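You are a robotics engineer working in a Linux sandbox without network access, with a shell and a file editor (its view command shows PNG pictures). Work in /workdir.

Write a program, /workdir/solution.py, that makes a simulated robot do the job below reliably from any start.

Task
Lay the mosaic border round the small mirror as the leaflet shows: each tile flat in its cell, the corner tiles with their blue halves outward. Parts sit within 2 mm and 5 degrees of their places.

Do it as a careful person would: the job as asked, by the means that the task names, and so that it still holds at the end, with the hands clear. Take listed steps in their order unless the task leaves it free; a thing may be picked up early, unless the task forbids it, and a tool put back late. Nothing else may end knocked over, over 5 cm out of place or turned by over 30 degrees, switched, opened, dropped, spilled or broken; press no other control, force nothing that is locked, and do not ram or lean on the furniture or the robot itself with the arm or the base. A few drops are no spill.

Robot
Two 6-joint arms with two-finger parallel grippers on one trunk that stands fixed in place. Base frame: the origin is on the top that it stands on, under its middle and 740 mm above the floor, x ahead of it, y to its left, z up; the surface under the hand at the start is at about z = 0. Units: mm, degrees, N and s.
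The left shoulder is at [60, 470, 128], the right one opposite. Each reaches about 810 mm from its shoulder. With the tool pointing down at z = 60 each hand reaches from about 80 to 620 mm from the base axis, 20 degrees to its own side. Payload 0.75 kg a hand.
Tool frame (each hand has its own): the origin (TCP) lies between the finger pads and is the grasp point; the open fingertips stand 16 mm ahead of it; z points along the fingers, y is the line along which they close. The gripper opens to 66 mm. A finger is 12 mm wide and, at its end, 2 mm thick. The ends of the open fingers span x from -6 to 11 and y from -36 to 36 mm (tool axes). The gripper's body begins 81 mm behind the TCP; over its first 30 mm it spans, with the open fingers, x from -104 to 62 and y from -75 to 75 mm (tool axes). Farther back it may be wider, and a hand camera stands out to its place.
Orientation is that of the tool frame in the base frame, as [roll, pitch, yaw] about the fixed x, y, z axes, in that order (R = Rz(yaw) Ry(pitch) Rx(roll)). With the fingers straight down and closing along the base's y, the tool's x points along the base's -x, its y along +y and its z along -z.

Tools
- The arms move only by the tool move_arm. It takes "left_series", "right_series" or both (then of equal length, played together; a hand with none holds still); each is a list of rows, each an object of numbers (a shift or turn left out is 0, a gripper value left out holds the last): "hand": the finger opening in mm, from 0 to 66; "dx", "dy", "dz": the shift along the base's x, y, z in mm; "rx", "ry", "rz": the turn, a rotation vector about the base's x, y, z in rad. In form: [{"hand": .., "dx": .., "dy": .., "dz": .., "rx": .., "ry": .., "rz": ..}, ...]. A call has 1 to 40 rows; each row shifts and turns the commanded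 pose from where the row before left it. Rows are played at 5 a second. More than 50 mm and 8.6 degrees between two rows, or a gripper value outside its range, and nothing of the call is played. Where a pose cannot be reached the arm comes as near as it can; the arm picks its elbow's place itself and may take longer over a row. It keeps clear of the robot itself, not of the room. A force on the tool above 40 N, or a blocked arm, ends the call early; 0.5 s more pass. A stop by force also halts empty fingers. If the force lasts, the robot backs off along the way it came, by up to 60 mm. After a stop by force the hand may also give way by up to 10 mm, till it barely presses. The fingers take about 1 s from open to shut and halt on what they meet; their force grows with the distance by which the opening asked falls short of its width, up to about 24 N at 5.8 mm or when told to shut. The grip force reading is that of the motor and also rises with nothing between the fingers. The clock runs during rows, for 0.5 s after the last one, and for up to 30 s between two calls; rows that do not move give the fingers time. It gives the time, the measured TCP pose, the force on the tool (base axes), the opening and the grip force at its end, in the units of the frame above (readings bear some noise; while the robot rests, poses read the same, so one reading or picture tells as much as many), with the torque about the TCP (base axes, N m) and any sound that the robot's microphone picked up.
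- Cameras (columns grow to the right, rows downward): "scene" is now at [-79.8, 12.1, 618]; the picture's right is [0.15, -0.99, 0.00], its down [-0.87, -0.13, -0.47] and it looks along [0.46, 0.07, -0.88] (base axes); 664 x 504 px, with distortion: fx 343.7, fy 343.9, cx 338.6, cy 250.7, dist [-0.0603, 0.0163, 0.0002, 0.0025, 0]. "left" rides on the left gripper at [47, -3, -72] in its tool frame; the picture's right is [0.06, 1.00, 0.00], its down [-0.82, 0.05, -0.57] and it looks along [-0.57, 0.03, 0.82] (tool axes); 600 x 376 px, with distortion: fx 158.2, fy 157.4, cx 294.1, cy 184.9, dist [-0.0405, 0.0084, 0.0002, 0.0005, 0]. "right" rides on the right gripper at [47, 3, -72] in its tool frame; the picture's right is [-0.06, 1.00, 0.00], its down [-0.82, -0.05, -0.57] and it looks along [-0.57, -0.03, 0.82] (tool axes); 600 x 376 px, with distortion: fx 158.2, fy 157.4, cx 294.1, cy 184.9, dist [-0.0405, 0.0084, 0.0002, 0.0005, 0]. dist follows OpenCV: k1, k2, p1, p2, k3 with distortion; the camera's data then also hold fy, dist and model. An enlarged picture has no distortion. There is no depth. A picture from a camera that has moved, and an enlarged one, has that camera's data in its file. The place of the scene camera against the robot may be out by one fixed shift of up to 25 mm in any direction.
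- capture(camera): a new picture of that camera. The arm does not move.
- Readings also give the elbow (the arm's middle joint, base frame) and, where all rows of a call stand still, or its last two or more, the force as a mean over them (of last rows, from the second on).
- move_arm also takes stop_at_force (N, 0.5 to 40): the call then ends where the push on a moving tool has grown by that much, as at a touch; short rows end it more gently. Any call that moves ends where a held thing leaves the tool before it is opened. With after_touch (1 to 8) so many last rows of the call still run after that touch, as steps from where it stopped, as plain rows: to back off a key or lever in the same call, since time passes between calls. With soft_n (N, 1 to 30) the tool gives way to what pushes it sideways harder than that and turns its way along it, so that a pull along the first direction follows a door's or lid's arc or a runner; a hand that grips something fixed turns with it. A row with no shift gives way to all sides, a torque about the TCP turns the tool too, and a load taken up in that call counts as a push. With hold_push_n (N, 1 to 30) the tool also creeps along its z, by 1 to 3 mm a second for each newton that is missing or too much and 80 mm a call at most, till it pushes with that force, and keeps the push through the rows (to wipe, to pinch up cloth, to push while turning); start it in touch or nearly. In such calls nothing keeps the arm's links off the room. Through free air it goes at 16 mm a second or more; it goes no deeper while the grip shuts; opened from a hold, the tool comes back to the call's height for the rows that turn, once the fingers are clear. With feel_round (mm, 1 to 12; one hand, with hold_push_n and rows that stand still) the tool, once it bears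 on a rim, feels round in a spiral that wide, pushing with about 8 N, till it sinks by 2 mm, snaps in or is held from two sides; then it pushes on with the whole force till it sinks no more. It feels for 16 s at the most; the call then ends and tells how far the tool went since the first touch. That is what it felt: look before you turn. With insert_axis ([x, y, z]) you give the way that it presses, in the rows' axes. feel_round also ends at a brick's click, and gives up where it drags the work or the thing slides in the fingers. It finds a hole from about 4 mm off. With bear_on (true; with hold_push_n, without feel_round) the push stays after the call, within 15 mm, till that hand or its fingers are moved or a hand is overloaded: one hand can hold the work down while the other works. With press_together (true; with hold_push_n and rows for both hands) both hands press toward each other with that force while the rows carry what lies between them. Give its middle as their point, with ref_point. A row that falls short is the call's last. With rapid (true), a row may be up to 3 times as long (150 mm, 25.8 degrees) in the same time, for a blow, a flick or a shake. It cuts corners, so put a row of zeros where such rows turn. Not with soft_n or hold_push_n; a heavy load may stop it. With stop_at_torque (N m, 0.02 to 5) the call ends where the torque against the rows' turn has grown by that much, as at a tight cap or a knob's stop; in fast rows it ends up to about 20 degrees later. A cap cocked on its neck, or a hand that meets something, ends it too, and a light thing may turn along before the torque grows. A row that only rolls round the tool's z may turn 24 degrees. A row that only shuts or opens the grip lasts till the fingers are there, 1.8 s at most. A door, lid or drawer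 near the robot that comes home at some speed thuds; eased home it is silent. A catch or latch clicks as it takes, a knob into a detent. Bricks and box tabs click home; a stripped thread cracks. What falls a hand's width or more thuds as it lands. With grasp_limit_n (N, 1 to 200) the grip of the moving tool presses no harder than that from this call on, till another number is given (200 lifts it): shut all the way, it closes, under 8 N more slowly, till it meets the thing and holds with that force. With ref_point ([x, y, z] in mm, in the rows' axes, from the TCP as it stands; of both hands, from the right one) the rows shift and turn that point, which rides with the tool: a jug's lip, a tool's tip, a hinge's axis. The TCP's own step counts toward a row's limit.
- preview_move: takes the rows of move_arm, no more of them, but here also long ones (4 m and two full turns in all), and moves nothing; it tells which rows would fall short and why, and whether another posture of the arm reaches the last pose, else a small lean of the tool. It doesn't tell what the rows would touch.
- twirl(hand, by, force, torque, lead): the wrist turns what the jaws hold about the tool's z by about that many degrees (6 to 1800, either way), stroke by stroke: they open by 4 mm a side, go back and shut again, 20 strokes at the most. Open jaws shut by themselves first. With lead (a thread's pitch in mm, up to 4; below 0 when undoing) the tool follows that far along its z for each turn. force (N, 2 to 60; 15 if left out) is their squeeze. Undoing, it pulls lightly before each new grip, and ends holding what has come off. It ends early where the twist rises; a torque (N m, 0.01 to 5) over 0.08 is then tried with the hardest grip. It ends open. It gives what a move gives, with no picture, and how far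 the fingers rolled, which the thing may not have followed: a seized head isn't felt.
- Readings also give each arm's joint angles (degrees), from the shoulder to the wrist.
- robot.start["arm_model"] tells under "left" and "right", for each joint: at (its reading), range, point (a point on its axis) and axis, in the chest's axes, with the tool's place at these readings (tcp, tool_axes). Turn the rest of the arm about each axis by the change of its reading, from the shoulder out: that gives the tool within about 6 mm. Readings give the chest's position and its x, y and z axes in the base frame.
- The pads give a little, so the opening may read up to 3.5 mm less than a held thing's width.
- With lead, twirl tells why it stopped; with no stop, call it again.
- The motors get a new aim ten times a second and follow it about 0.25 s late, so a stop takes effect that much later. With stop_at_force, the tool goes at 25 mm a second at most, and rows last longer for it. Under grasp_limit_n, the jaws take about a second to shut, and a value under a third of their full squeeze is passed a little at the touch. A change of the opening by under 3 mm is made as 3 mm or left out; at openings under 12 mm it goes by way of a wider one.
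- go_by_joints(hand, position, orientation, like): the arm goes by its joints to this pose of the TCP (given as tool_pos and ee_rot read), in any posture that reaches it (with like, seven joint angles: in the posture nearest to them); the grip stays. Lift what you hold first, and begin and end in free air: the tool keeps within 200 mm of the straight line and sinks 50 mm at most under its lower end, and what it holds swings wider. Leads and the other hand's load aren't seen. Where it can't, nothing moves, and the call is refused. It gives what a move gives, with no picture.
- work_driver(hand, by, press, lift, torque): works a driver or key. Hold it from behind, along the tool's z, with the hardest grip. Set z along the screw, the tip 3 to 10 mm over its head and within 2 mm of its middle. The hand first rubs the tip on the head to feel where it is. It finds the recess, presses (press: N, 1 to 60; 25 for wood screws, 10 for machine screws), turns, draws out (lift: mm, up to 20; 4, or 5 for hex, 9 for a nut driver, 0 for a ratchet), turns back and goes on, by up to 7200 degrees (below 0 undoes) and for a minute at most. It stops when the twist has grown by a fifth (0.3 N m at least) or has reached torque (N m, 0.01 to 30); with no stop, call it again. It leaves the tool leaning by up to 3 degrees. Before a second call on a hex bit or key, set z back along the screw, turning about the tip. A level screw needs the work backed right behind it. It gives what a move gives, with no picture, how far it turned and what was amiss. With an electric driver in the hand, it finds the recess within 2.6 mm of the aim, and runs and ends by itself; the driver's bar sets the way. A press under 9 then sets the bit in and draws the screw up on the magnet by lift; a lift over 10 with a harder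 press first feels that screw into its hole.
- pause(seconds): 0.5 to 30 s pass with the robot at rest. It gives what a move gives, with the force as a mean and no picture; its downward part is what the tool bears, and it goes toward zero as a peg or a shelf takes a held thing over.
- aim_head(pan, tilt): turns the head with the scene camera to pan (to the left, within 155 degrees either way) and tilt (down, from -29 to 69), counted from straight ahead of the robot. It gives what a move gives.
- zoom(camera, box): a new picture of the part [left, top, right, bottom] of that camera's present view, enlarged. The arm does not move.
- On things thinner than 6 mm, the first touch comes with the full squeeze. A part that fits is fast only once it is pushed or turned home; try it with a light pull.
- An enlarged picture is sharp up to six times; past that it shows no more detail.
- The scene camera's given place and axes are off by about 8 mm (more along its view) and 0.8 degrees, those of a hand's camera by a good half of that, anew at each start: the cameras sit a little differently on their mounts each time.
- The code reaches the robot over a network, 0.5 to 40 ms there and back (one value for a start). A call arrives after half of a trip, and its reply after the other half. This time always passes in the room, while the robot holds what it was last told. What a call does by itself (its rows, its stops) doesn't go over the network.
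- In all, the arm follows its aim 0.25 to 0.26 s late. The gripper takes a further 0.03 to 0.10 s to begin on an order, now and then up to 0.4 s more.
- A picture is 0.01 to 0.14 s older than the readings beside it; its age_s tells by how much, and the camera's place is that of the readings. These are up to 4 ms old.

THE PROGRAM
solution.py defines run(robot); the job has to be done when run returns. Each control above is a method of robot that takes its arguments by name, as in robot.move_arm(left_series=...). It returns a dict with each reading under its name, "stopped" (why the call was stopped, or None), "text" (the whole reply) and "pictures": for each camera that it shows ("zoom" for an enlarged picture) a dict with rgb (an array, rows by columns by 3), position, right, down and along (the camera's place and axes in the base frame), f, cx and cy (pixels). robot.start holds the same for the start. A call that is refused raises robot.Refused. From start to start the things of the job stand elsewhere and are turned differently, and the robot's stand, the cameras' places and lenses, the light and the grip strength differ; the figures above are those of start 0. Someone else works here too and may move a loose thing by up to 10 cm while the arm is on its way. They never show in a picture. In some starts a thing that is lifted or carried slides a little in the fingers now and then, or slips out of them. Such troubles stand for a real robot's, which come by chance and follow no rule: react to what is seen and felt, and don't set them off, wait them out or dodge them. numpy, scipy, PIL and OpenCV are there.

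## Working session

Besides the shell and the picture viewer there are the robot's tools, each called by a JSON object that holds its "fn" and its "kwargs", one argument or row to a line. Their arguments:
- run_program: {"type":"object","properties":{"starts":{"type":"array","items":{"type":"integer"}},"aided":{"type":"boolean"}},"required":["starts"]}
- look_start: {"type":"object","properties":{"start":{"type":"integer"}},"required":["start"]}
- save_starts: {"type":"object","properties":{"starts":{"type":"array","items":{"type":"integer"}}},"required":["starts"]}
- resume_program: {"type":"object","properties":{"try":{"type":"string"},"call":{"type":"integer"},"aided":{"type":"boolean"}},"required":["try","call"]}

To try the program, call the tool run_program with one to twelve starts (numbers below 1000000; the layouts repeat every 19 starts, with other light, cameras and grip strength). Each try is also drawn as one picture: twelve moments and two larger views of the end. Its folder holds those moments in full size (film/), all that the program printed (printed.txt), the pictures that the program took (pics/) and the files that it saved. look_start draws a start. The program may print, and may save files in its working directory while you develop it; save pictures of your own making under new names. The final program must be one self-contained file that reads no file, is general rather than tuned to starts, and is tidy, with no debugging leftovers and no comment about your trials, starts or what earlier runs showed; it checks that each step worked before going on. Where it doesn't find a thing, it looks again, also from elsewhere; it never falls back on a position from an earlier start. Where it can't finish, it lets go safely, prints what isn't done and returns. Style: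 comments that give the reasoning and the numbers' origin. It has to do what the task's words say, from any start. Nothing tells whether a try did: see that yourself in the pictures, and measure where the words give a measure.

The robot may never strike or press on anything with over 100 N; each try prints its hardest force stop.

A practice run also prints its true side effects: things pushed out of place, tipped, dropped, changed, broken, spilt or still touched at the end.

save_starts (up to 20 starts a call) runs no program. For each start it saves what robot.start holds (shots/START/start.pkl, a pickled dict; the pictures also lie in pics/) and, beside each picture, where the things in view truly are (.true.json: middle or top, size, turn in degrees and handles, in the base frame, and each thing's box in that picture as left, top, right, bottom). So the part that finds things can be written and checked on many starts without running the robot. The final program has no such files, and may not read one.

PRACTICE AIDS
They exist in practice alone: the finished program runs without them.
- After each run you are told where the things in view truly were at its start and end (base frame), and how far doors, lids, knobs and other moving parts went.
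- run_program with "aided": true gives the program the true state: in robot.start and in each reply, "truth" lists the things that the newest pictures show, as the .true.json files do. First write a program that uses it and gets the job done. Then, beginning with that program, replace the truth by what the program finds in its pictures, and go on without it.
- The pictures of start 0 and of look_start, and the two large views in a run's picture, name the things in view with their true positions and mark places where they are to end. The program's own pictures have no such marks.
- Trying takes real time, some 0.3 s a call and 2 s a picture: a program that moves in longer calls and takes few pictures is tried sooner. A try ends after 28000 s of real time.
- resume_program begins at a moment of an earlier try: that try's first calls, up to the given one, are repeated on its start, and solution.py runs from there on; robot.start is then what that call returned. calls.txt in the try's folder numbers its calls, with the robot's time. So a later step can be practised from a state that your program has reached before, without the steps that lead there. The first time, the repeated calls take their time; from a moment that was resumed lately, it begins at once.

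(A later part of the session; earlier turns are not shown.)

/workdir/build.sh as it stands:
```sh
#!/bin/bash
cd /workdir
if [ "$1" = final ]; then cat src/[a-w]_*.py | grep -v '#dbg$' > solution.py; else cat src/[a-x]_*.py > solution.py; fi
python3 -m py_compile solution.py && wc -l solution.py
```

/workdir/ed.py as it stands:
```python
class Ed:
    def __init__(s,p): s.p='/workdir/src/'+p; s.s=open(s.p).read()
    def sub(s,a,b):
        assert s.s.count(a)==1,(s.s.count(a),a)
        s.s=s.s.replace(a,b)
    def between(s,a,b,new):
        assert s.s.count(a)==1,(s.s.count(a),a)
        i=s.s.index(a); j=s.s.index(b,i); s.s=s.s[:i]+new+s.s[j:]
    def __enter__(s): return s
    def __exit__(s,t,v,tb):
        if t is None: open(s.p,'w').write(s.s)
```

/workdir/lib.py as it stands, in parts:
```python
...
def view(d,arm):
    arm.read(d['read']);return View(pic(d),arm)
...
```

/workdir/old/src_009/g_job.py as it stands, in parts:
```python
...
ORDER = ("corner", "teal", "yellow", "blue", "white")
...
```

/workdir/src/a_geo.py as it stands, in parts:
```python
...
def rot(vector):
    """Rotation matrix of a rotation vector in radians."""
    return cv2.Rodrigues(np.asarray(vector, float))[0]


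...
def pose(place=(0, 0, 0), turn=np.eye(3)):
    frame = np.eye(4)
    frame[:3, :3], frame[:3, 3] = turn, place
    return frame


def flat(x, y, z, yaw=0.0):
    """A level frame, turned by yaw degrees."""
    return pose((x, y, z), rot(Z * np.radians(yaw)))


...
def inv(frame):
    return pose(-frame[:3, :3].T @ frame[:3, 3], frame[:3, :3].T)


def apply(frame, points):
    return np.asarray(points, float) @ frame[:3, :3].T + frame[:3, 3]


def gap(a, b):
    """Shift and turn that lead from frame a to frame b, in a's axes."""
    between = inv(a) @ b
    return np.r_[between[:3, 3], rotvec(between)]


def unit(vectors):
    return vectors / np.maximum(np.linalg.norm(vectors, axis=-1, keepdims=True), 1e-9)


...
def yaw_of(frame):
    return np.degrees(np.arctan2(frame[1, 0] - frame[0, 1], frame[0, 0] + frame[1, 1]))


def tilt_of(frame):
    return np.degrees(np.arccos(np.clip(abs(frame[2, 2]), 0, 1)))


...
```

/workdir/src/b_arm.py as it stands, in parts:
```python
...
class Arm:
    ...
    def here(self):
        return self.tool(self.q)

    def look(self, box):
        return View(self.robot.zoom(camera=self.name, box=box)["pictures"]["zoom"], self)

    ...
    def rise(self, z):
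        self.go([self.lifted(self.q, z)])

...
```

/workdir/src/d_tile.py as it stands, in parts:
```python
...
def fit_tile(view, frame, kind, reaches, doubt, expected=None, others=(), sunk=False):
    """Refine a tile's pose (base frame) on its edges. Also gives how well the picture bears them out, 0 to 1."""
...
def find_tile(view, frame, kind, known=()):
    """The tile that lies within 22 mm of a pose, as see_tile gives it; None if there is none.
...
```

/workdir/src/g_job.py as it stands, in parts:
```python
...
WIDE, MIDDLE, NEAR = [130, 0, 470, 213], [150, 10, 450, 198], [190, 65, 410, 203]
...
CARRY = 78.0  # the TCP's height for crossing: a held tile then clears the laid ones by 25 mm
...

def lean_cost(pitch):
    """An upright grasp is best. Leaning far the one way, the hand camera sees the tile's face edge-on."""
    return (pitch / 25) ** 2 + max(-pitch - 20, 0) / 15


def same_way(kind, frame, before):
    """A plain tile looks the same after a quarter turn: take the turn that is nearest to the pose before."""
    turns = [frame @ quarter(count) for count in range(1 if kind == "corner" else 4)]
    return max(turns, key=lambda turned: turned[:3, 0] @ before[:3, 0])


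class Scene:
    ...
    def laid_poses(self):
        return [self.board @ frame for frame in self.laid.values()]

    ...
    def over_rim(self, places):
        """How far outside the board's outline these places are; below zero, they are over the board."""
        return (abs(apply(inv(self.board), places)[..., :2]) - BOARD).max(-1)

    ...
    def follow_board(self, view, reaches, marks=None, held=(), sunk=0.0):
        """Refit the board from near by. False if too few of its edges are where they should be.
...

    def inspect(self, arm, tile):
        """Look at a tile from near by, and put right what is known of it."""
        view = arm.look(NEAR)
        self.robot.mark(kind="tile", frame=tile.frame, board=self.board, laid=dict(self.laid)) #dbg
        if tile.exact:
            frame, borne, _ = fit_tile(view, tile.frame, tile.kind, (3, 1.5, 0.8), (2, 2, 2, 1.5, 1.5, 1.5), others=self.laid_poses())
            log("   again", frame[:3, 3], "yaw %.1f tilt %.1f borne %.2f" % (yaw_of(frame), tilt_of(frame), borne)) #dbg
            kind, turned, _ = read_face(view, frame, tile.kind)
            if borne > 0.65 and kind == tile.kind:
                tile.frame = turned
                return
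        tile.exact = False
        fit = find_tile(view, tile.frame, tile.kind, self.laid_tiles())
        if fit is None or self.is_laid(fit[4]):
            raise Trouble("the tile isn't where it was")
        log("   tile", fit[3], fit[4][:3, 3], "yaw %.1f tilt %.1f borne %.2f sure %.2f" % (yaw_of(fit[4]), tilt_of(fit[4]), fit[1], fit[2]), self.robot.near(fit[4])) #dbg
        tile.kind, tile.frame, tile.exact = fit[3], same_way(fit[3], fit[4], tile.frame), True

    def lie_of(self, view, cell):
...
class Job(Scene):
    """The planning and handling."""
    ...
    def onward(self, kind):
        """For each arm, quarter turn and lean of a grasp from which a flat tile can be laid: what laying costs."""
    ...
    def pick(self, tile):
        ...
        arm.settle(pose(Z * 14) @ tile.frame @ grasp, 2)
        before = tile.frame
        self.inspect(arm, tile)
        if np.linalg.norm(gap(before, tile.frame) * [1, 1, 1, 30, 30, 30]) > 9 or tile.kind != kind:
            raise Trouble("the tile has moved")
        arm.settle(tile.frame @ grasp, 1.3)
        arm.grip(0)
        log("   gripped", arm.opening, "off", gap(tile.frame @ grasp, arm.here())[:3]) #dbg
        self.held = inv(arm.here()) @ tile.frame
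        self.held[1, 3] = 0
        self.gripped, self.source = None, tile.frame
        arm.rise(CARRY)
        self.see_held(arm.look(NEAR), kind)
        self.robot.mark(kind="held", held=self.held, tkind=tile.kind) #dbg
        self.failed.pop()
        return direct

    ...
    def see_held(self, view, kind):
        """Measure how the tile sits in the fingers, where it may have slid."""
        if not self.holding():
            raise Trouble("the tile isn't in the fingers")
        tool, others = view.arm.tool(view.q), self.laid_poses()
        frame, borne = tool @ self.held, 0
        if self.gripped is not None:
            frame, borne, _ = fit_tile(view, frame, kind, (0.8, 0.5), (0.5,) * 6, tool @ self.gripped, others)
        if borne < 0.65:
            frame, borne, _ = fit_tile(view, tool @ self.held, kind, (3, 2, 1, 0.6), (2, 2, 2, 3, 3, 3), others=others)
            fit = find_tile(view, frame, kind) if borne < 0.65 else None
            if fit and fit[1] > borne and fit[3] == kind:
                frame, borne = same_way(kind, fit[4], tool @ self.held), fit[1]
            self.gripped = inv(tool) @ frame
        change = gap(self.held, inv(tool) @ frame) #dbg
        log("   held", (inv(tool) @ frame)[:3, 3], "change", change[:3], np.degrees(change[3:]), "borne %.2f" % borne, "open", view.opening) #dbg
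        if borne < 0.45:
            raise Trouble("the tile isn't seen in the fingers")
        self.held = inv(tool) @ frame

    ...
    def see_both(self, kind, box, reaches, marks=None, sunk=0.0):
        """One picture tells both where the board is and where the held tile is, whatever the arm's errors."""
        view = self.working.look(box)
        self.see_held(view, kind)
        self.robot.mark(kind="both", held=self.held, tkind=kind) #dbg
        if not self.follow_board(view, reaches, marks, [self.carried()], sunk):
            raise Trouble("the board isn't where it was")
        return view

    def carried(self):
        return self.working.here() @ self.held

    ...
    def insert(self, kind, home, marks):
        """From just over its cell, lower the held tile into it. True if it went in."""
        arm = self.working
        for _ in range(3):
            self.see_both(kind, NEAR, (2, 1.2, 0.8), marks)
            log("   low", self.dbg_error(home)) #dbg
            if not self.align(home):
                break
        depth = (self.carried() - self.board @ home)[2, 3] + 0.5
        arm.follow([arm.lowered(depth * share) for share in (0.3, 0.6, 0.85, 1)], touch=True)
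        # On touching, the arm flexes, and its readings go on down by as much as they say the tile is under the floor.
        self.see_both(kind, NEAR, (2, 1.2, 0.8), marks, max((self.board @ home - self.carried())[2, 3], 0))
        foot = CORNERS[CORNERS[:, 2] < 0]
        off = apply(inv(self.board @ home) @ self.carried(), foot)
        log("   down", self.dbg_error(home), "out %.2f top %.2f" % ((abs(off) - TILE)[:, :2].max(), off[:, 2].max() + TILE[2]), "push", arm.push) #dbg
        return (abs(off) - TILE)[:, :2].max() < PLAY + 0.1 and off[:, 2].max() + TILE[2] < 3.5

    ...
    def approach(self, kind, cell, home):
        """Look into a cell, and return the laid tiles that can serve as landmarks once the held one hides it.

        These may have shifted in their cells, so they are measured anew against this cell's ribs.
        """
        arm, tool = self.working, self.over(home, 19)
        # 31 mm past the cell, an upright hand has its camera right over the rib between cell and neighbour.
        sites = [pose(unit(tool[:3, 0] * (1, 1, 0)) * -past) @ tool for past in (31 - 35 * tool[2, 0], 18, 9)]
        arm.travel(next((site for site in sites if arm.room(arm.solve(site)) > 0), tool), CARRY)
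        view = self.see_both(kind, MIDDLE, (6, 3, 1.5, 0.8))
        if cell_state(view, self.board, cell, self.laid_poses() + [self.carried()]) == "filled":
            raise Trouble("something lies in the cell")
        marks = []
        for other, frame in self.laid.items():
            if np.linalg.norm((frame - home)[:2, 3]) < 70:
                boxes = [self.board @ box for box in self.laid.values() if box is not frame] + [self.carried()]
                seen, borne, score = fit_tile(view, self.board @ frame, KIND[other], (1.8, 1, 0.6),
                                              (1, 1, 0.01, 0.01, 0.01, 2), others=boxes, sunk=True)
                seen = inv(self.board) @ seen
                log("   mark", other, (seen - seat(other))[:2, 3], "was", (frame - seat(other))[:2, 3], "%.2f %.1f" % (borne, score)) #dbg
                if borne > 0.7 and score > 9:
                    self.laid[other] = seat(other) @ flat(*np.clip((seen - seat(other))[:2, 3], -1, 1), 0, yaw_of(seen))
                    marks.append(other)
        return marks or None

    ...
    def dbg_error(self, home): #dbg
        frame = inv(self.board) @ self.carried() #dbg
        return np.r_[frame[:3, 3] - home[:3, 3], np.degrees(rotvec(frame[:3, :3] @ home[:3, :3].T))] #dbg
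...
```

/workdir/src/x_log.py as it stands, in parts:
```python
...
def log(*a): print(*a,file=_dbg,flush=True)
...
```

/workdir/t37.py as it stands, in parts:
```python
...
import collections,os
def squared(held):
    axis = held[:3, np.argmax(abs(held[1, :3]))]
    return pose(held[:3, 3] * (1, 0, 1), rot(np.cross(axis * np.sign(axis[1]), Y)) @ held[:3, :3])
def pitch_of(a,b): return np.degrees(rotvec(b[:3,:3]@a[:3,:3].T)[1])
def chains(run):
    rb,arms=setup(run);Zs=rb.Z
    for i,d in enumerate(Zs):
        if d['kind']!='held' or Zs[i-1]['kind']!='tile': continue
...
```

View /tmp/a.png

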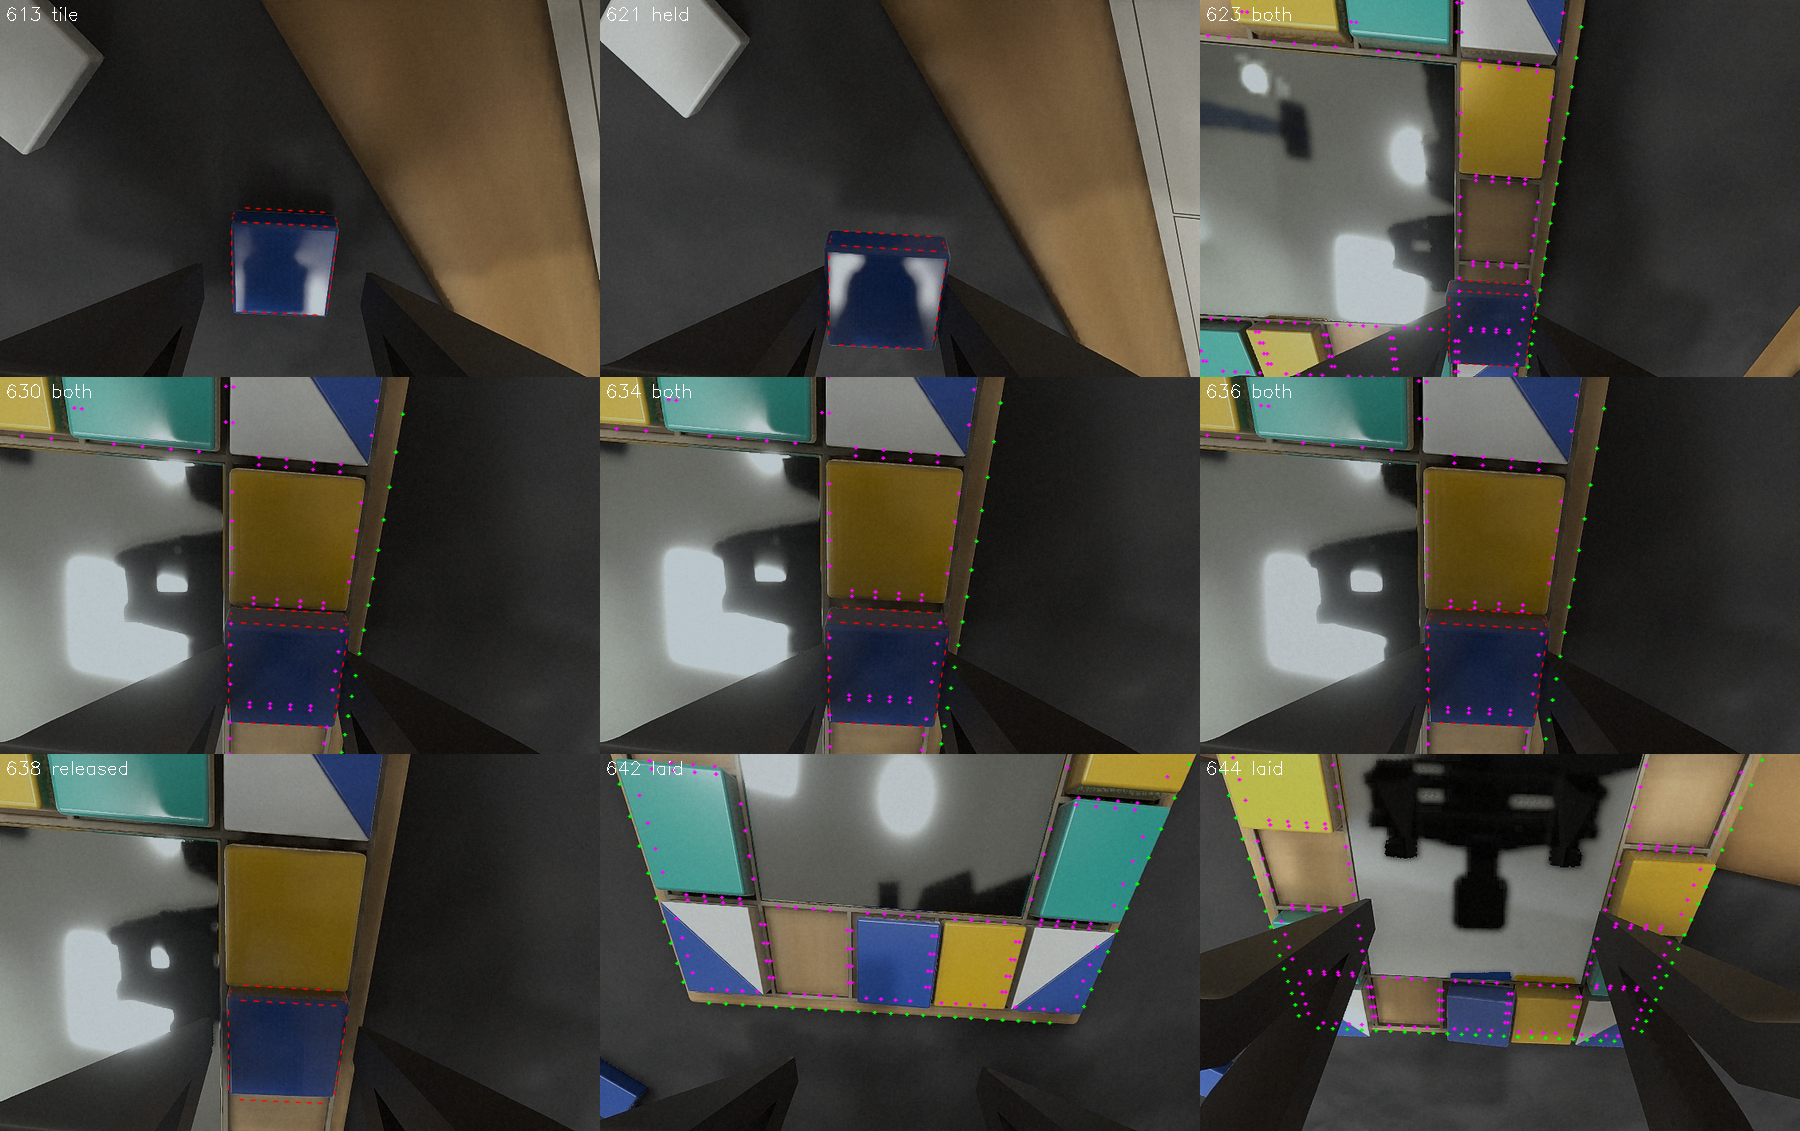

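```bash
cd /workdir && cat > /tmp/e2.py <<'E'
import sys; sys.path.insert(0,'/workdir')
from ed import Ed
with Ed('g_job.py') as e:
    e.sub('''def lean_cost(pitch):''','''def squared(held):
    """A tile's pose in the tool's frame once the pads have squared and centred it."""
    axis = held[:3, np.argmax(abs(held[1, :3]))]
    return pose(held[:3, 3] * (1, 0, 1), rot(np.cross(axis * np.sign(axis[1]), Y)) @ held[:3, :3])


def lean_cost(pitch):''')
    e.between('''        if tile.exact:
            frame, borne, _ = fit_tile''','''            log("   again"''','''        if tile.exact:
            slack = 1.5 if tilt_of(tile.frame) else 0.02
            frame, borne, _ = fit_tile(view, tile.frame, tile.kind, (3, 1.5, 0.8), (2, 2, 2, slack, slack, 1.5),
                                       others=self.laid_poses())
''')
    e.sub('''                tile.frame = turned
                return''','''                tile.frame = self.levelled(turned)
                return''')
    e.sub('''        tile.kind, tile.frame, tile.exact = fit[3], same_way(fit[3], fit[4], tile.frame), True
''','''        tile.kind, tile.frame, tile.exact = fit[3], self.levelled(same_way(fit[3], fit[4], tile.frame)), True
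''')
    e.sub('''    def inspect(self, arm, tile):''','''    def levelled(self, frame):
        """One picture tells a tile's tilt to 2 degrees only. Off the board, one that seems nearly level is level."""
        level = tilt_of(frame) < 5 and self.over_rim(frame[:3, 3]) > 0
        return flat(*frame[:3, 3], yaw_of(frame)) if level else frame

    def inspect(self, arm, tile):''')
    e.sub('''        self.held = inv(arm.here()) @ tile.frame
        self.held[1, 3] = 0
        self.gripped, self.source = None, tile.frame
        arm.rise(CARRY)
        self.see_held(arm.look(NEAR), kind)
''','''        self.held, self.gripped, self.source = squared(inv(arm.here()) @ tile.frame), None, tile.frame
        arm.rise(CARRY)
        self.see_held(arm.look(NEAR), kind)
''')
    e.between('''        tool, others = view.arm.tool(view.q), self.laid_poses()
        frame, borne = tool @ self.held, 0''','''        change = gap(self.held, inv(tool) @ frame) #dbg''','''        tool, others, first = view.arm.tool(view.q), self.laid_poses(), self.gripped is None

        def fit(start, expected, reaches, shift, turn):
            # Between the pads a tile can only shift in their plane, and turn about the line along which they close.
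            line = abs(start[1, :3]) > 0.7
            doubt = np.r_[np.where(line, 0.5, shift), np.where(line, turn, 0.15)]
            return fit_tile(view, tool @ start, kind, reaches, doubt, tool @ expected, others)[:2]

        # Glare can feign a turn of several degrees, so the tile has slid only if that explains the picture far better.
        frame, borne = (fit(self.held, self.held, (3, 2, 1, 0.6), 2, 0.3) if first
                        else fit(self.held, self.gripped, (0.8, 0.5), 0.3, 0.2))
        slid = [fit(self.held, squared(self.held), (3, 2, 1, 0.6), 2, 3)] if borne < 0.75 else []
        found = find_tile(view, frame, kind) if max(b for _, b in slid + [(frame, borne)]) < 0.6 else None
        if found:
            start = squared(inv(tool) @ same_way(kind, found[4], frame))
            slid.append(fit(start, start, (2, 1, 0.6), 2, 3))
        log("      fits %.2f" % borne, ["%.2f" % b for _, b in slid]) if slid else None #dbg
        if slid and max(b for _, b in slid) > borne + 0.15:
            (frame, borne), first = max(slid, key=lambda option: option[1]), True
        if first:
            self.gripped = inv(tool) @ frame
''')
    e.sub('''        if not self.follow_board(view, reaches, marks, [self.carried()], sunk):
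            raise''','''        if not any(self.follow_board(view, reaches, some, [self.carried()], sunk) for some in (marks, None)):
            raise''')
    e.sub('''            log("   low", self.dbg_error(home)) #dbg
''','''            log("   low", self.dbg_error(home)) #dbg
            # With its edge 1.5 mm out of level, it would catch on the ribs or lever a neighbour up.
            if tilt_of(inv(self.board) @ self.carried()) > 3:
                return False
''')
    e.sub("if borne > 0.7 and score > 9:","if borne > 0.6 and score > 9:")
E
python3 /tmp/e2.py && grep -n "def tilt_of" -A2 src/a_geo.py && cat > t38.py <<'E'
# replay Job.see_held on recorded chains
from t37 import *
import io,contextlib
R=[];n=0
for run in sys.argv[1:]:
    for run,arm,kind,prior,views,seated,board in chains(run):
        job=Job.__new__(Job);job.working=arm;job.held=prior;job.gripped=None
        buf=io.StringIO();H=[]
        with contextlib.redirect_stdout(buf):
            for x,v in views:
                job.board=x.get('board',board);job.laid=x.get('laid',{});arm.opening=v.opening;g=job.gripped
                try: job.see_held(v,kind)
                except Trouble as t: print('TROUBLE',t)
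                if g is not None and g is not job.gripped: print('SLID',x['n'])
                H.append(job.held);n+=1
        s=buf.getvalue()
        tool=inv(board)@arm.tool(views[-1][1].q);on=tool@H[-1]
        x=unit(tool[:2,0]);y=np.array([-x[1],x[0]]);e=(apply(seated,-Z*5.5)-apply(on,-Z*5.5))[:2]
        R.append((ORDER.index(kind),e@x,e@y,on[2,3]-3.5))
        if 'SLID' in s or 'TROUBLE' in s or abs(pitch_of(prior,H[0]))>1: print(run,kind,views[0][0]['n'],R[-1]);print(s)
R=np.array(R);print(n,np.median(R[:,1:],0),R[:,1:].std(0))
for k in range(5): print('      ',ORDER[k],np.median(R[R[:,0]==k,1:],0),R[R[:,0]==k,1:].std(0))
E
python3 t38.py 017_start6 017_start2 017_start4 017_start10 017_start12 017_start18 | cut -c1-150
```

```text
70:def tilt_of(frame):
71-    return np.degrees(np.arccos(np.clip(abs(frame[2, 2]), 0, 1)))
72-
017_start6 yellow 468 (2, np.float64(-0.10343038975282585), np.float64(-0.20922190065070198), np.float64(0.8667561183294303))
   held [ 1.67 -0.08 15.37] change [ 0.72 -0.08 -0.7 ] [-0.01  0.1  -0.07] borne 0.80 open 27.0
      fits 0.47 ['0.77']
   held [ 1.96  0.12 18.54] change [-0.27  0.2  -3.17] [0.02 4.71 0.06] borne 0.77 open 27.0
SLID 470
   held [ 1.81  0.09 18.5 ] change [ 0.15 -0.03  0.05] [-0.01 -0.21  0.1 ] borne 0.75 open 27.0
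      fits 0.75 ['0.74']
   held [ 1.84  0.06 18.43] change [-0.04 -0.03  0.07] [-0.01 -0.01 -0.01] borne 0.75 open 27.0
      fits 0.67 ['0.77']
   held [ 2.17 -0.17 17.54] change [-0.4  -0.23  0.86] [-0.02 -0.11 -0.04] borne 0.67 open 27.0

017_start2 corner 87 (0, np.float64(0.6783698408418184), np.float64(-0.23313251942105281), np.float64(-0.30717386153159865))
   held [ 2.22 -0.26 13.92] change [ 0.54 -0.26 -1.2 ] [ 0.05 -1.02 -0.15] borne 0.92 open 26.8
   held [ 2.06 -0.26 14.15] change [ 0.16 -0.   -0.24] [ 0.04  0.07 -0.08] borne 0.88 open 26.8
   held [ 1.93 -0.26 14.38] change [ 0.12  0.   -0.23] [ 0.04  0.01 -0.08] borne 0.90 open 26.8
   held [ 1.91 -0.26 14.42] change [ 0.02  0.   -0.04] [-0.   -0.01  0.  ] borne 0.87 open 26.8
   held [ 1.92 -0.25 14.4 ] change [-0.01  0.01  0.03] [ 0.   -0.    0.01] borne 0.86 open 26.8
   held [ 1.9  -0.27 14.42] change [ 0.02 -0.02 -0.03] [ 0.01 -0.   -0.07] borne 0.93 open 26.8
   held [ 1.92 -0.26 14.41] change [-0.01  0.02  0.01] [-0.    0.01  0.05] borne 0.91 open 26.8
   held [ 1.92 -0.26 14.4 ] change [-0.   -0.01  0.01] [-0.01 -0.01  0.02] borne 0.89 open 26.8
   held [ 1.93 -0.26 14.39] change [-0.01  0.01  0.01] [-0.01  0.01  0.  ] borne 0.88 open 26.8
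   held [ 1.89 -0.28 14.44] change [ 0.03 -0.03 -0.05] [ 0.   -0.04 -0.05] borne 0.91 open 26.8

017_start4 teal 421 (1, np.float64(0.40717790098175966), np.float64(0.022824660628093615), np.float64(0.7709048715161995))
      fits 0.72 ['0.75']
   held [ 1.17  0.23 15.73] change [-1.29 -0.23 -1.23] [ 0.02 -0.34  0.16] borne 0.72 open 27.0
      fits 0.56 ['0.82']
   held [ 2.4   0.26 12.26] change [ 1.43 -0.03  3.39] [-0.01 -0.35 -0.06] borne 0.82 open 27.0
SLID 423
   held [ 2.34  0.29 12.73] change [-0.09 -0.03 -0.47] [ 0.04 -0.23  0.07] borne 0.81 open 27.0
   held [ 2.34  0.29 12.74] change [-0.   -0.   -0.01] [0.04 0.01 0.02] borne 0.81 open 27.0
   held [ 2.31  0.29 12.78] change [-0.02  0.   -0.04] [-0.06  0.01 -0.01] borne 0.81 open 27.0
      fits 0.71 ['0.68']
   held [ 2.43  0.38 12.25] change [ 0.15 -0.1   0.52] [-0.03  0.15  0.03] borne 0.71 open 27.0
   held [ 2.31  0.32 12.77] change [-0.15  0.07 -0.51] [ 0.06 -0.16 -0.01] borne 0.79 open 27.0
   held [ 2.31  0.29 12.76] change [0.   0.03 0.01] [-0.    0.01 -0.01] borne 0.79 open 27.0
   held [ 2.34  0.36 12.37] change [ 0.06 -0.07  0.39] [-0.06  0.14  0.01] borne 0.80 open 27.0
   held [ 2.33  0.31 12.73] change [-0.03  0.05 -0.36] [ 0.06 -0.15 -0.03] borne 0.79 open 27.0
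   held [ 2.32  0.29 12.78] change [-0.02  0.03 -0.04] [-0.01  0.    0.  ] borne 0.81 open 27.0
   held [ 2.33  0.36 12.37] change [ 0.05 -0.07  0.4 ] [-0.04  0.12 -0.02] borne 0.77 open 27.0
   held [ 2.42  0.28 12.23] change [0.1  0.09 0.13] [-0.02  0.1   0.02] borne 0.83 open 27.0
   held [ 2.32  0.29 12.76] change [-0.14 -0.01 -0.52] [ 0.06 -0.23 -0.01] borne 0.81 open 27.0
      fits 0.75 ['0.73']
   held [ 2.37  0.34 11.95] change [ 0.11 -0.05  0.81] [-0.08  0.36 -0.04] borne 0.75 open 27.0
   held [ 2.35  0.3  12.7 ] change [-0.07  0.03 -0.75] [ 0.11 -0.38  0.07] borne 0.80 open 27.0
   held [ 2.26  0.27 12.49] change [-0.08  0.03  0.22] [-0.08  0.17 -0.06] borne 0.80 open 27.0

017_start10 blue 621 (3, np.float64(-0.42426028050086706), np.float64(0.12531112448640055), np.float64(3.941064160437705))
   held [ 0.72  0.32 15.71] change [-1.46 -0.32  0.79] [-0.02  0.43  0.02] borne 0.76 open 26.9
      fits 0.61 ['0.79']
   held [ 3.56  0.02 11.53] change [2.98 0.3  4.07] [-0.   -1.77  0.05] borne 0.79 open 26.9
SLID 623
   held [ 3.58  0.1  11.48] change [ 0.03 -0.08  0.05] [-0.02 -0.03  0.07] borne 0.75 open 26.9
   held [ 3.63  0.14 11.41] change [ 0.05 -0.04  0.06] [-0.02  0.03 -0.01] borne 0.77 open 26.9
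   held [ 3.47  0.12 11.63] change [-0.17  0.02 -0.2 ] [ 0.03  0.02 -0.04] borne 0.75 open 26.9

017_start18 corner 85 (0, np.float64(0.06244585968197065), np.float64(-0.237327187235079), np.float64(2.1052720300677095))
   held [ 0.16 -0.08 14.78] change [ 0.74 -0.08 -1.57] [-0.06 -0.46 -0.03] borne 0.85 open 26.8
   held [ 0.03 -0.25 14.72] change [ 0.14 -0.18  0.06] [ 0.03 -0.02 -0.18] borne 0.82 open 26.8
      fits 0.57 ['0.83']
   held [ 0.   -0.27 16.61] change [-0.01 -0.01 -1.89] [ 0.06  3.25 -0.01] borne 0.83 open 26.8
SLID 94
   held [-0.01 -0.25 16.64] change [ 0.01  0.02 -0.03] [ 0.02 -0.02 -0.11] borne 0.84 open 26.8
   held [-0.   -0.26 16.65] change [-0.   -0.02 -0.01] [ 0.   -0.05  0.01] borne 0.86 open 26.8
   held [ 0.1  -0.24 17.43] change [-0.07  0.02 -0.79] [-0.02  0.53  0.03] borne 0.87 open 26.8
   held [ 0.03 -0.22 17.79] change [ 0.1   0.02 -0.36] [ 0.03 -0.   -0.1 ] borne 0.80 open 26.8
   held [ 0.05 -0.21 17.75] change [-0.03  0.01  0.04] [-0.01  0.01 -0.02] borne 0.81 open 26.8
   held [-0.   -0.21 17.82] change [ 0.06  0.   -0.07] [0.02 0.08 0.03] borne 0.83 open 26.8

700 [0.26 0.02 0.5 ] [0.52 0.3  0.82]
       corner [0.18 0.04 0.82] [0.4  0.22 0.74]
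       teal [0.35 0.02 0.31] [0.4  0.26 0.71]
       yellow [0.22 0.07 0.42] [0.45 0.4  0.63]
       blue [ 0.53 -0.05  0.52] [0.59 0.33 1.09]
       white [0.14 0.05 0.45] [0.75 0.18 0.72]
```

```bash
cd /workdir && cat > t39.py <<'E'
import re,glob,numpy as np,sys
num=lambda s:[float(x) for x in re.findall(r'-?\d+\.?\d*(?:e-?\d+)?',s)]
for f in sorted(sum([glob.glob(f'runs/{r}_*/dbg.txt') for r in sys.argv[1:]],[])):
    bz=[];A=[];B=[];last=None
    for l in open(f):
        if l.startswith('   board ['): v=num(l);bz.append((v[2],v[4]))
        if l.startswith('   tile'):
            v=num(l);last=v if v[4]<5 and v[2]<22 else None
        if l.startswith('   again') and last:
            v=num(l);A.append(last[2]);B.append(v[2]);last=None
    print(f,'board z',np.median(bz,0),'\n  far ',np.round(A,1).tolist(),'\n  near',np.round(B,1).tolist())
E
python3 t39.py 016 017
```

```text
runs/016_start1/dbg.txt board z [23.87  0.35] 
  far  [15.5, 14.4, 17.9, 17.6, 16.7, 5.9, 18.5, 17.5, 7.5, 18.0, 7.7, 16.1, 14.6, 18.8, 17.5, 5.0, 16.9, 6.7] 
  near [16.1, 14.3, 17.9, 17.7, 17.0, 6.8, 18.2, 17.7, 7.5, 17.9, 8.3, 16.7, 16.7, 18.4, 17.4, 7.0, 17.0, 6.6]
runs/016_start10/dbg.txt board z [22.94  0.4 ] 
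  far  [13.6, 13.7, 13.6, 14.1, 13.9, 14.0, 13.9, 11.8, 14.0, 14.2, 14.4, 13.0, 2.7, 12.7, 12.6, 12.9, 4.1, 11.1, 13.6, 13.0, 12.4, 19.6, 3.4, 3.2, 3.3, 3.4, 2.9, 3.4, 14.9, 12.5] 
  near [13.6, 13.9, 13.2, 14.1, 13.8, 13.9, 13.2, 12.1, 14.3, 14.1, 14.4, 13.3, 3.8, 13.0, 12.9, 13.3, 3.3, 14.2, 14.5, 7.1, 14.1, 16.0, 3.8, 3.6, 3.7, 3.9, 3.4, 4.0, 14.7, 12.6]
runs/016_start12/dbg.txt board z [24.07  0.3 ] 
  far  [16.2, 14.8, 15.9, 15.2, 15.7, 5.2, 16.4, 16.0, 16.4, 15.9, 15.8, 5.3] 
  near [16.4, 15.1, 16.1, 15.8, 16.1, 6.1, 16.6, 16.4, 16.6, 16.2, 16.3, 5.5]
runs/016_start18/dbg.txt board z [22.405  4.3  ] 
  far  [14.8, 14.4, 14.6, 13.4, 13.8, 14.0, 13.3, 13.8, 13.5, 12.9, 14.2, 14.3, 13.5, 18.8, 14.0, 11.9, 12.9, 15.5, 15.8, 13.2, 14.4, 15.3, 17.0, 17.3, 17.1, 17.9, 17.4, 17.3, 17.4, 17.6] 
  near [14.6, 14.1, 14.1, 12.9, 13.1, 13.4, 13.0, 13.1, 12.8, 13.4, 13.5, 13.6, 13.0, 18.9, 13.2, 12.8, 13.9, 15.5, 15.2, 13.6, 14.2, 14.8, 17.9, 17.8, 17.9, 17.7, 18.0, 17.7, 17.6, 17.6]
runs/016_start5/dbg.txt board z [24.29  0.4 ] 
  far  [14.8, 15.3, 15.2, 15.4, 16.0, 16.0, 15.5, 12.5, 15.8, 16.0, 16.2, 5.9, 16.0, 14.9, 14.9, 16.0, 15.4] 
  near [15.0, 14.9, 14.9, 14.4, 15.4, 15.6, 15.9, 12.1, 14.9, 15.4, 15.5, 6.0, 15.2, 16.1, 15.2, 15.7, 14.7]
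runs/016_start7/dbg.txt board z [23.46  0.3 ] 
  far  [14.4, 3.9, 12.9, 13.4, 3.8, 12.9, 13.2, 13.1, 14.6, 2.4, 15.4, 13.6, 14.2, 3.8, 2.0, 12.8, 12.6, 14.4, 3.0, 12.2, 14.1, 14.5] 
  near [14.3, 3.9, 12.8, 13.4, 3.5, 13.2, 13.5, 13.4, 14.4, 3.5, 15.5, 13.6, 12.3, 4.5, 12.8, 13.9, 12.6, 14.9, 3.8, 11.9, 13.9, 14.2]
runs/017_start10/dbg.txt board z [23.77  0.3 ] 
  far  [13.6, 13.4, 13.1, 11.7, 13.3, 13.8, 13.9, 13.0, 4.0, 12.6, 13.4, 13.0, 12.6, 12.3, 11.2, 14.1, 13.0, 14.5, 12.9] 
  near [14.0, 13.4, 13.2, 11.9, 13.7, 14.2, 14.1, 13.8, 3.2, 12.9, 13.5, 11.2, 7.3, 14.8, 14.1, 13.9, 13.8, 14.4, 12.8]
runs/017_start12/dbg.txt board z [24.06  0.3 ] 
  far  [16.8, 15.6, 15.9, 15.9, 16.5, 5.4, 16.9, 16.3, 16.5, 16.3, 16.3, 5.8, 15.5, 16.8, 17.0, 4.0, 17.2, 15.8] 
  near [16.8, 15.3, 16.5, 16.3, 16.6, 6.2, 16.7, 16.7, 16.6, 16.4, 16.6, 6.5, 14.9, 16.8, 17.3, 5.0, 16.9, 16.3]
runs/017_start18/dbg.txt board z [23.58  4.3 ] 
  far  [15.8, 15.3, 14.9, 13.1, 14.5, 12.8, 12.7, 15.9, 16.2, 16.0, 14.6, 14.6, 15.1, 15.8, 16.2, 16.4, 16.2, 15.9, 16.4, 15.8, 16.1, 16.1, 16.3, 16.1, 16.1, 15.9, 15.9, 16.1, 16.0, 16.3, 16.3, 16.1] 
  near [15.6, 15.2, 15.0, 13.4, 14.4, 13.4, 15.0, 15.7, 15.8, 15.5, 14.7, 14.5, 14.4, 15.6, 16.4, 15.3, 15.9, 16.1, 15.8, 15.7, 16.0, 15.8, 15.8, 15.9, 16.0, 16.0, 15.8, 15.6, 15.9, 16.0, 16.0, 16.0]
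runs/017_start2/dbg.txt board z [24.11  0.7 ] 
  far  [15.8, 16.7, 16.9, 16.1, 17.5, 16.3, 16.0, 16.3, 16.5, 4.7, 16.8, 5.6, 16.8, 15.1, 6.6, 5.7, 0.9, 17.2, 16.3] 
  near [16.3, 16.3, 17.0, 16.0, 17.4, 16.5, 16.3, 16.1, 16.1, 5.0, 17.1, 5.4, 16.8, 15.6, 16.5, 6.1, 5.2, 17.2, 15.8]
runs/017_start4/dbg.txt board z [23.73  0.4 ] 
  far  [12.4, 14.1, 14.2, 14.4, 15.0, 14.8, 13.8, 11.4, 13.8, 14.3, 2.4, 15.0, 2.9, 15.6, 14.1, 12.7, 14.9, 13.9] 
  near [12.3, 14.0, 14.3, 14.7, 15.3, 14.9, 14.1, 10.8, 13.6, 14.4, 1.6, 14.7, 15.2, 15.9, 14.0, 13.8, 15.3, 13.8]
runs/017_start6/dbg.txt board z [24.39  0.3 ] 
  far  [15.9, 15.7, 15.7, 15.8, 16.4, 16.1, 16.2, 15.9, 15.7, 5.7, 16.4, 16.4, 14.8, 13.0, 15.5, 15.3, 15.8, 15.9, 16.0, 15.8, 16.4, 15.4] 
  near [15.8, 16.0, 15.0, 15.6, 15.8, 15.5, 16.3, 16.1, 16.0, 5.9, 16.1, 16.1, 12.4, 11.2, 14.7, 15.7, 15.9, 15.7, 16.1, 16.2, 16.2, 14.4]
```

```bash
cd /workdir && cat > t40.py <<'E'
from t37 import *
C=[c for run in sys.argv[1:] for c in chains(run)]
def fit(v,arm,kind,start,exp,reaches,shift,turn,oth=()):
    tool=arm.tool(v.q);line=abs(start[1,:3])>.7
    fr,b,_=fit_tile(v,tool@start,kind,reaches,np.r_[np.where(line,.5,shift),np.where(line,turn,.15)],tool@exp,oth);return inv(tool)@fr,b
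ref=[]
for run,arm,kind,prior,views,seated,board in C:
    zs=[fit(v,arm,kind,squared(x['held']),squared(x['held']),(1,.6),2,.3,others(x))[0][2,3] for x,v in views[1:4]];ref.append(np.median(zs))
ref=np.array(ref);P=np.array([c[3][2,3] for c in C]);print('prior',np.percentile(P-ref,[0,2,10,50,90,98,100]))
for reaches,shift in (((3,2,1,.6),2),((1.5,1,.6),2),((1,1,.6),2),((1,1,.6),.5),((2,1,.6),.3),((1.5,1,.6),.3),((1,1,.6),.2)):
    R=np.array([(lambda r:(r[0][2,3],r[1]))(fit(c[4][0][1],c[1],c[2],c[3],c[3],reaches,shift,.3)) for c in C])
    print(reaches,shift,np.percentile(R[:,0]-ref,[0,2,10,50,90,98,100]),'borne',np.percentile(R[:,1],[0,5,10,50]))
E
python3 t40.py 017_start6 017_start2 017_start4 017_start10 017_start12 017_start18
```

```text
prior [-4.01 -2.21 -1.69 -0.61  0.44  1.75  2.76]
(3, 2, 1, 0.6) 2 [-3.31 -1.72 -0.8  -0.12  0.82  1.34  3.06] borne [0.63 0.69 0.71 0.81]
(1.5, 1, 0.6) 2 [-3.28 -1.72 -0.83 -0.14  0.68  1.33  3.07] borne [0.61 0.68 0.71 0.8 ]
(1, 1, 0.6) 2 [-3.33 -1.73 -0.96 -0.16  0.53  1.33  3.07] borne [0.6  0.7  0.71 0.81]
(1, 1, 0.6) 0.5 [-3.51 -1.77 -1.16 -0.26  0.4   1.3   2.93] borne [0.6  0.68 0.71 0.81]
(2, 1, 0.6) 0.3 [-3.69 -1.81 -1.15 -0.35  0.56  1.39  1.96] borne [0.62 0.69 0.7  0.8 ]
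(1.5, 1, 0.6) 0.3 [-3.68 -1.82 -1.15 -0.35  0.47  1.4   2.51] borne [0.61 0.66 0.7  0.8 ]
(1, 1, 0.6) 0.2 [-3.88 -1.97 -1.38 -0.43  0.39  1.2   2.27] borne [0.54 0.66 0.69 0.8 ]
```

```bash
cd /workdir && cat > /tmp/e3.py <<'E'
import sys; sys.path.insert(0,'/workdir')
from ed import Ed
with Ed('g_job.py') as e:
    e.sub("fit(self.held, self.held, (3, 2, 1, 0.6), 2, 0.3)","fit(self.held, self.held, (2, 1, 0.6), 1, 0.3)")
    e.sub('''                tile.frame = self.levelled(turned)
                return''','''                # Glare that is taken for an edge makes a tile look smaller, and so farther off than it was.
                ray = unit(view.camera[:3, 3] - turned[:3, 3])
                sunk = max(tile.frame[2, 3] - 1.2 - turned[2, 3], 0)
                tile.frame = self.levelled(pose(ray * sunk / ray[2]) @ turned)
                return''')
E
python3 /tmp/e3.py && ./build.sh
```

```text
1626 solution.py
```

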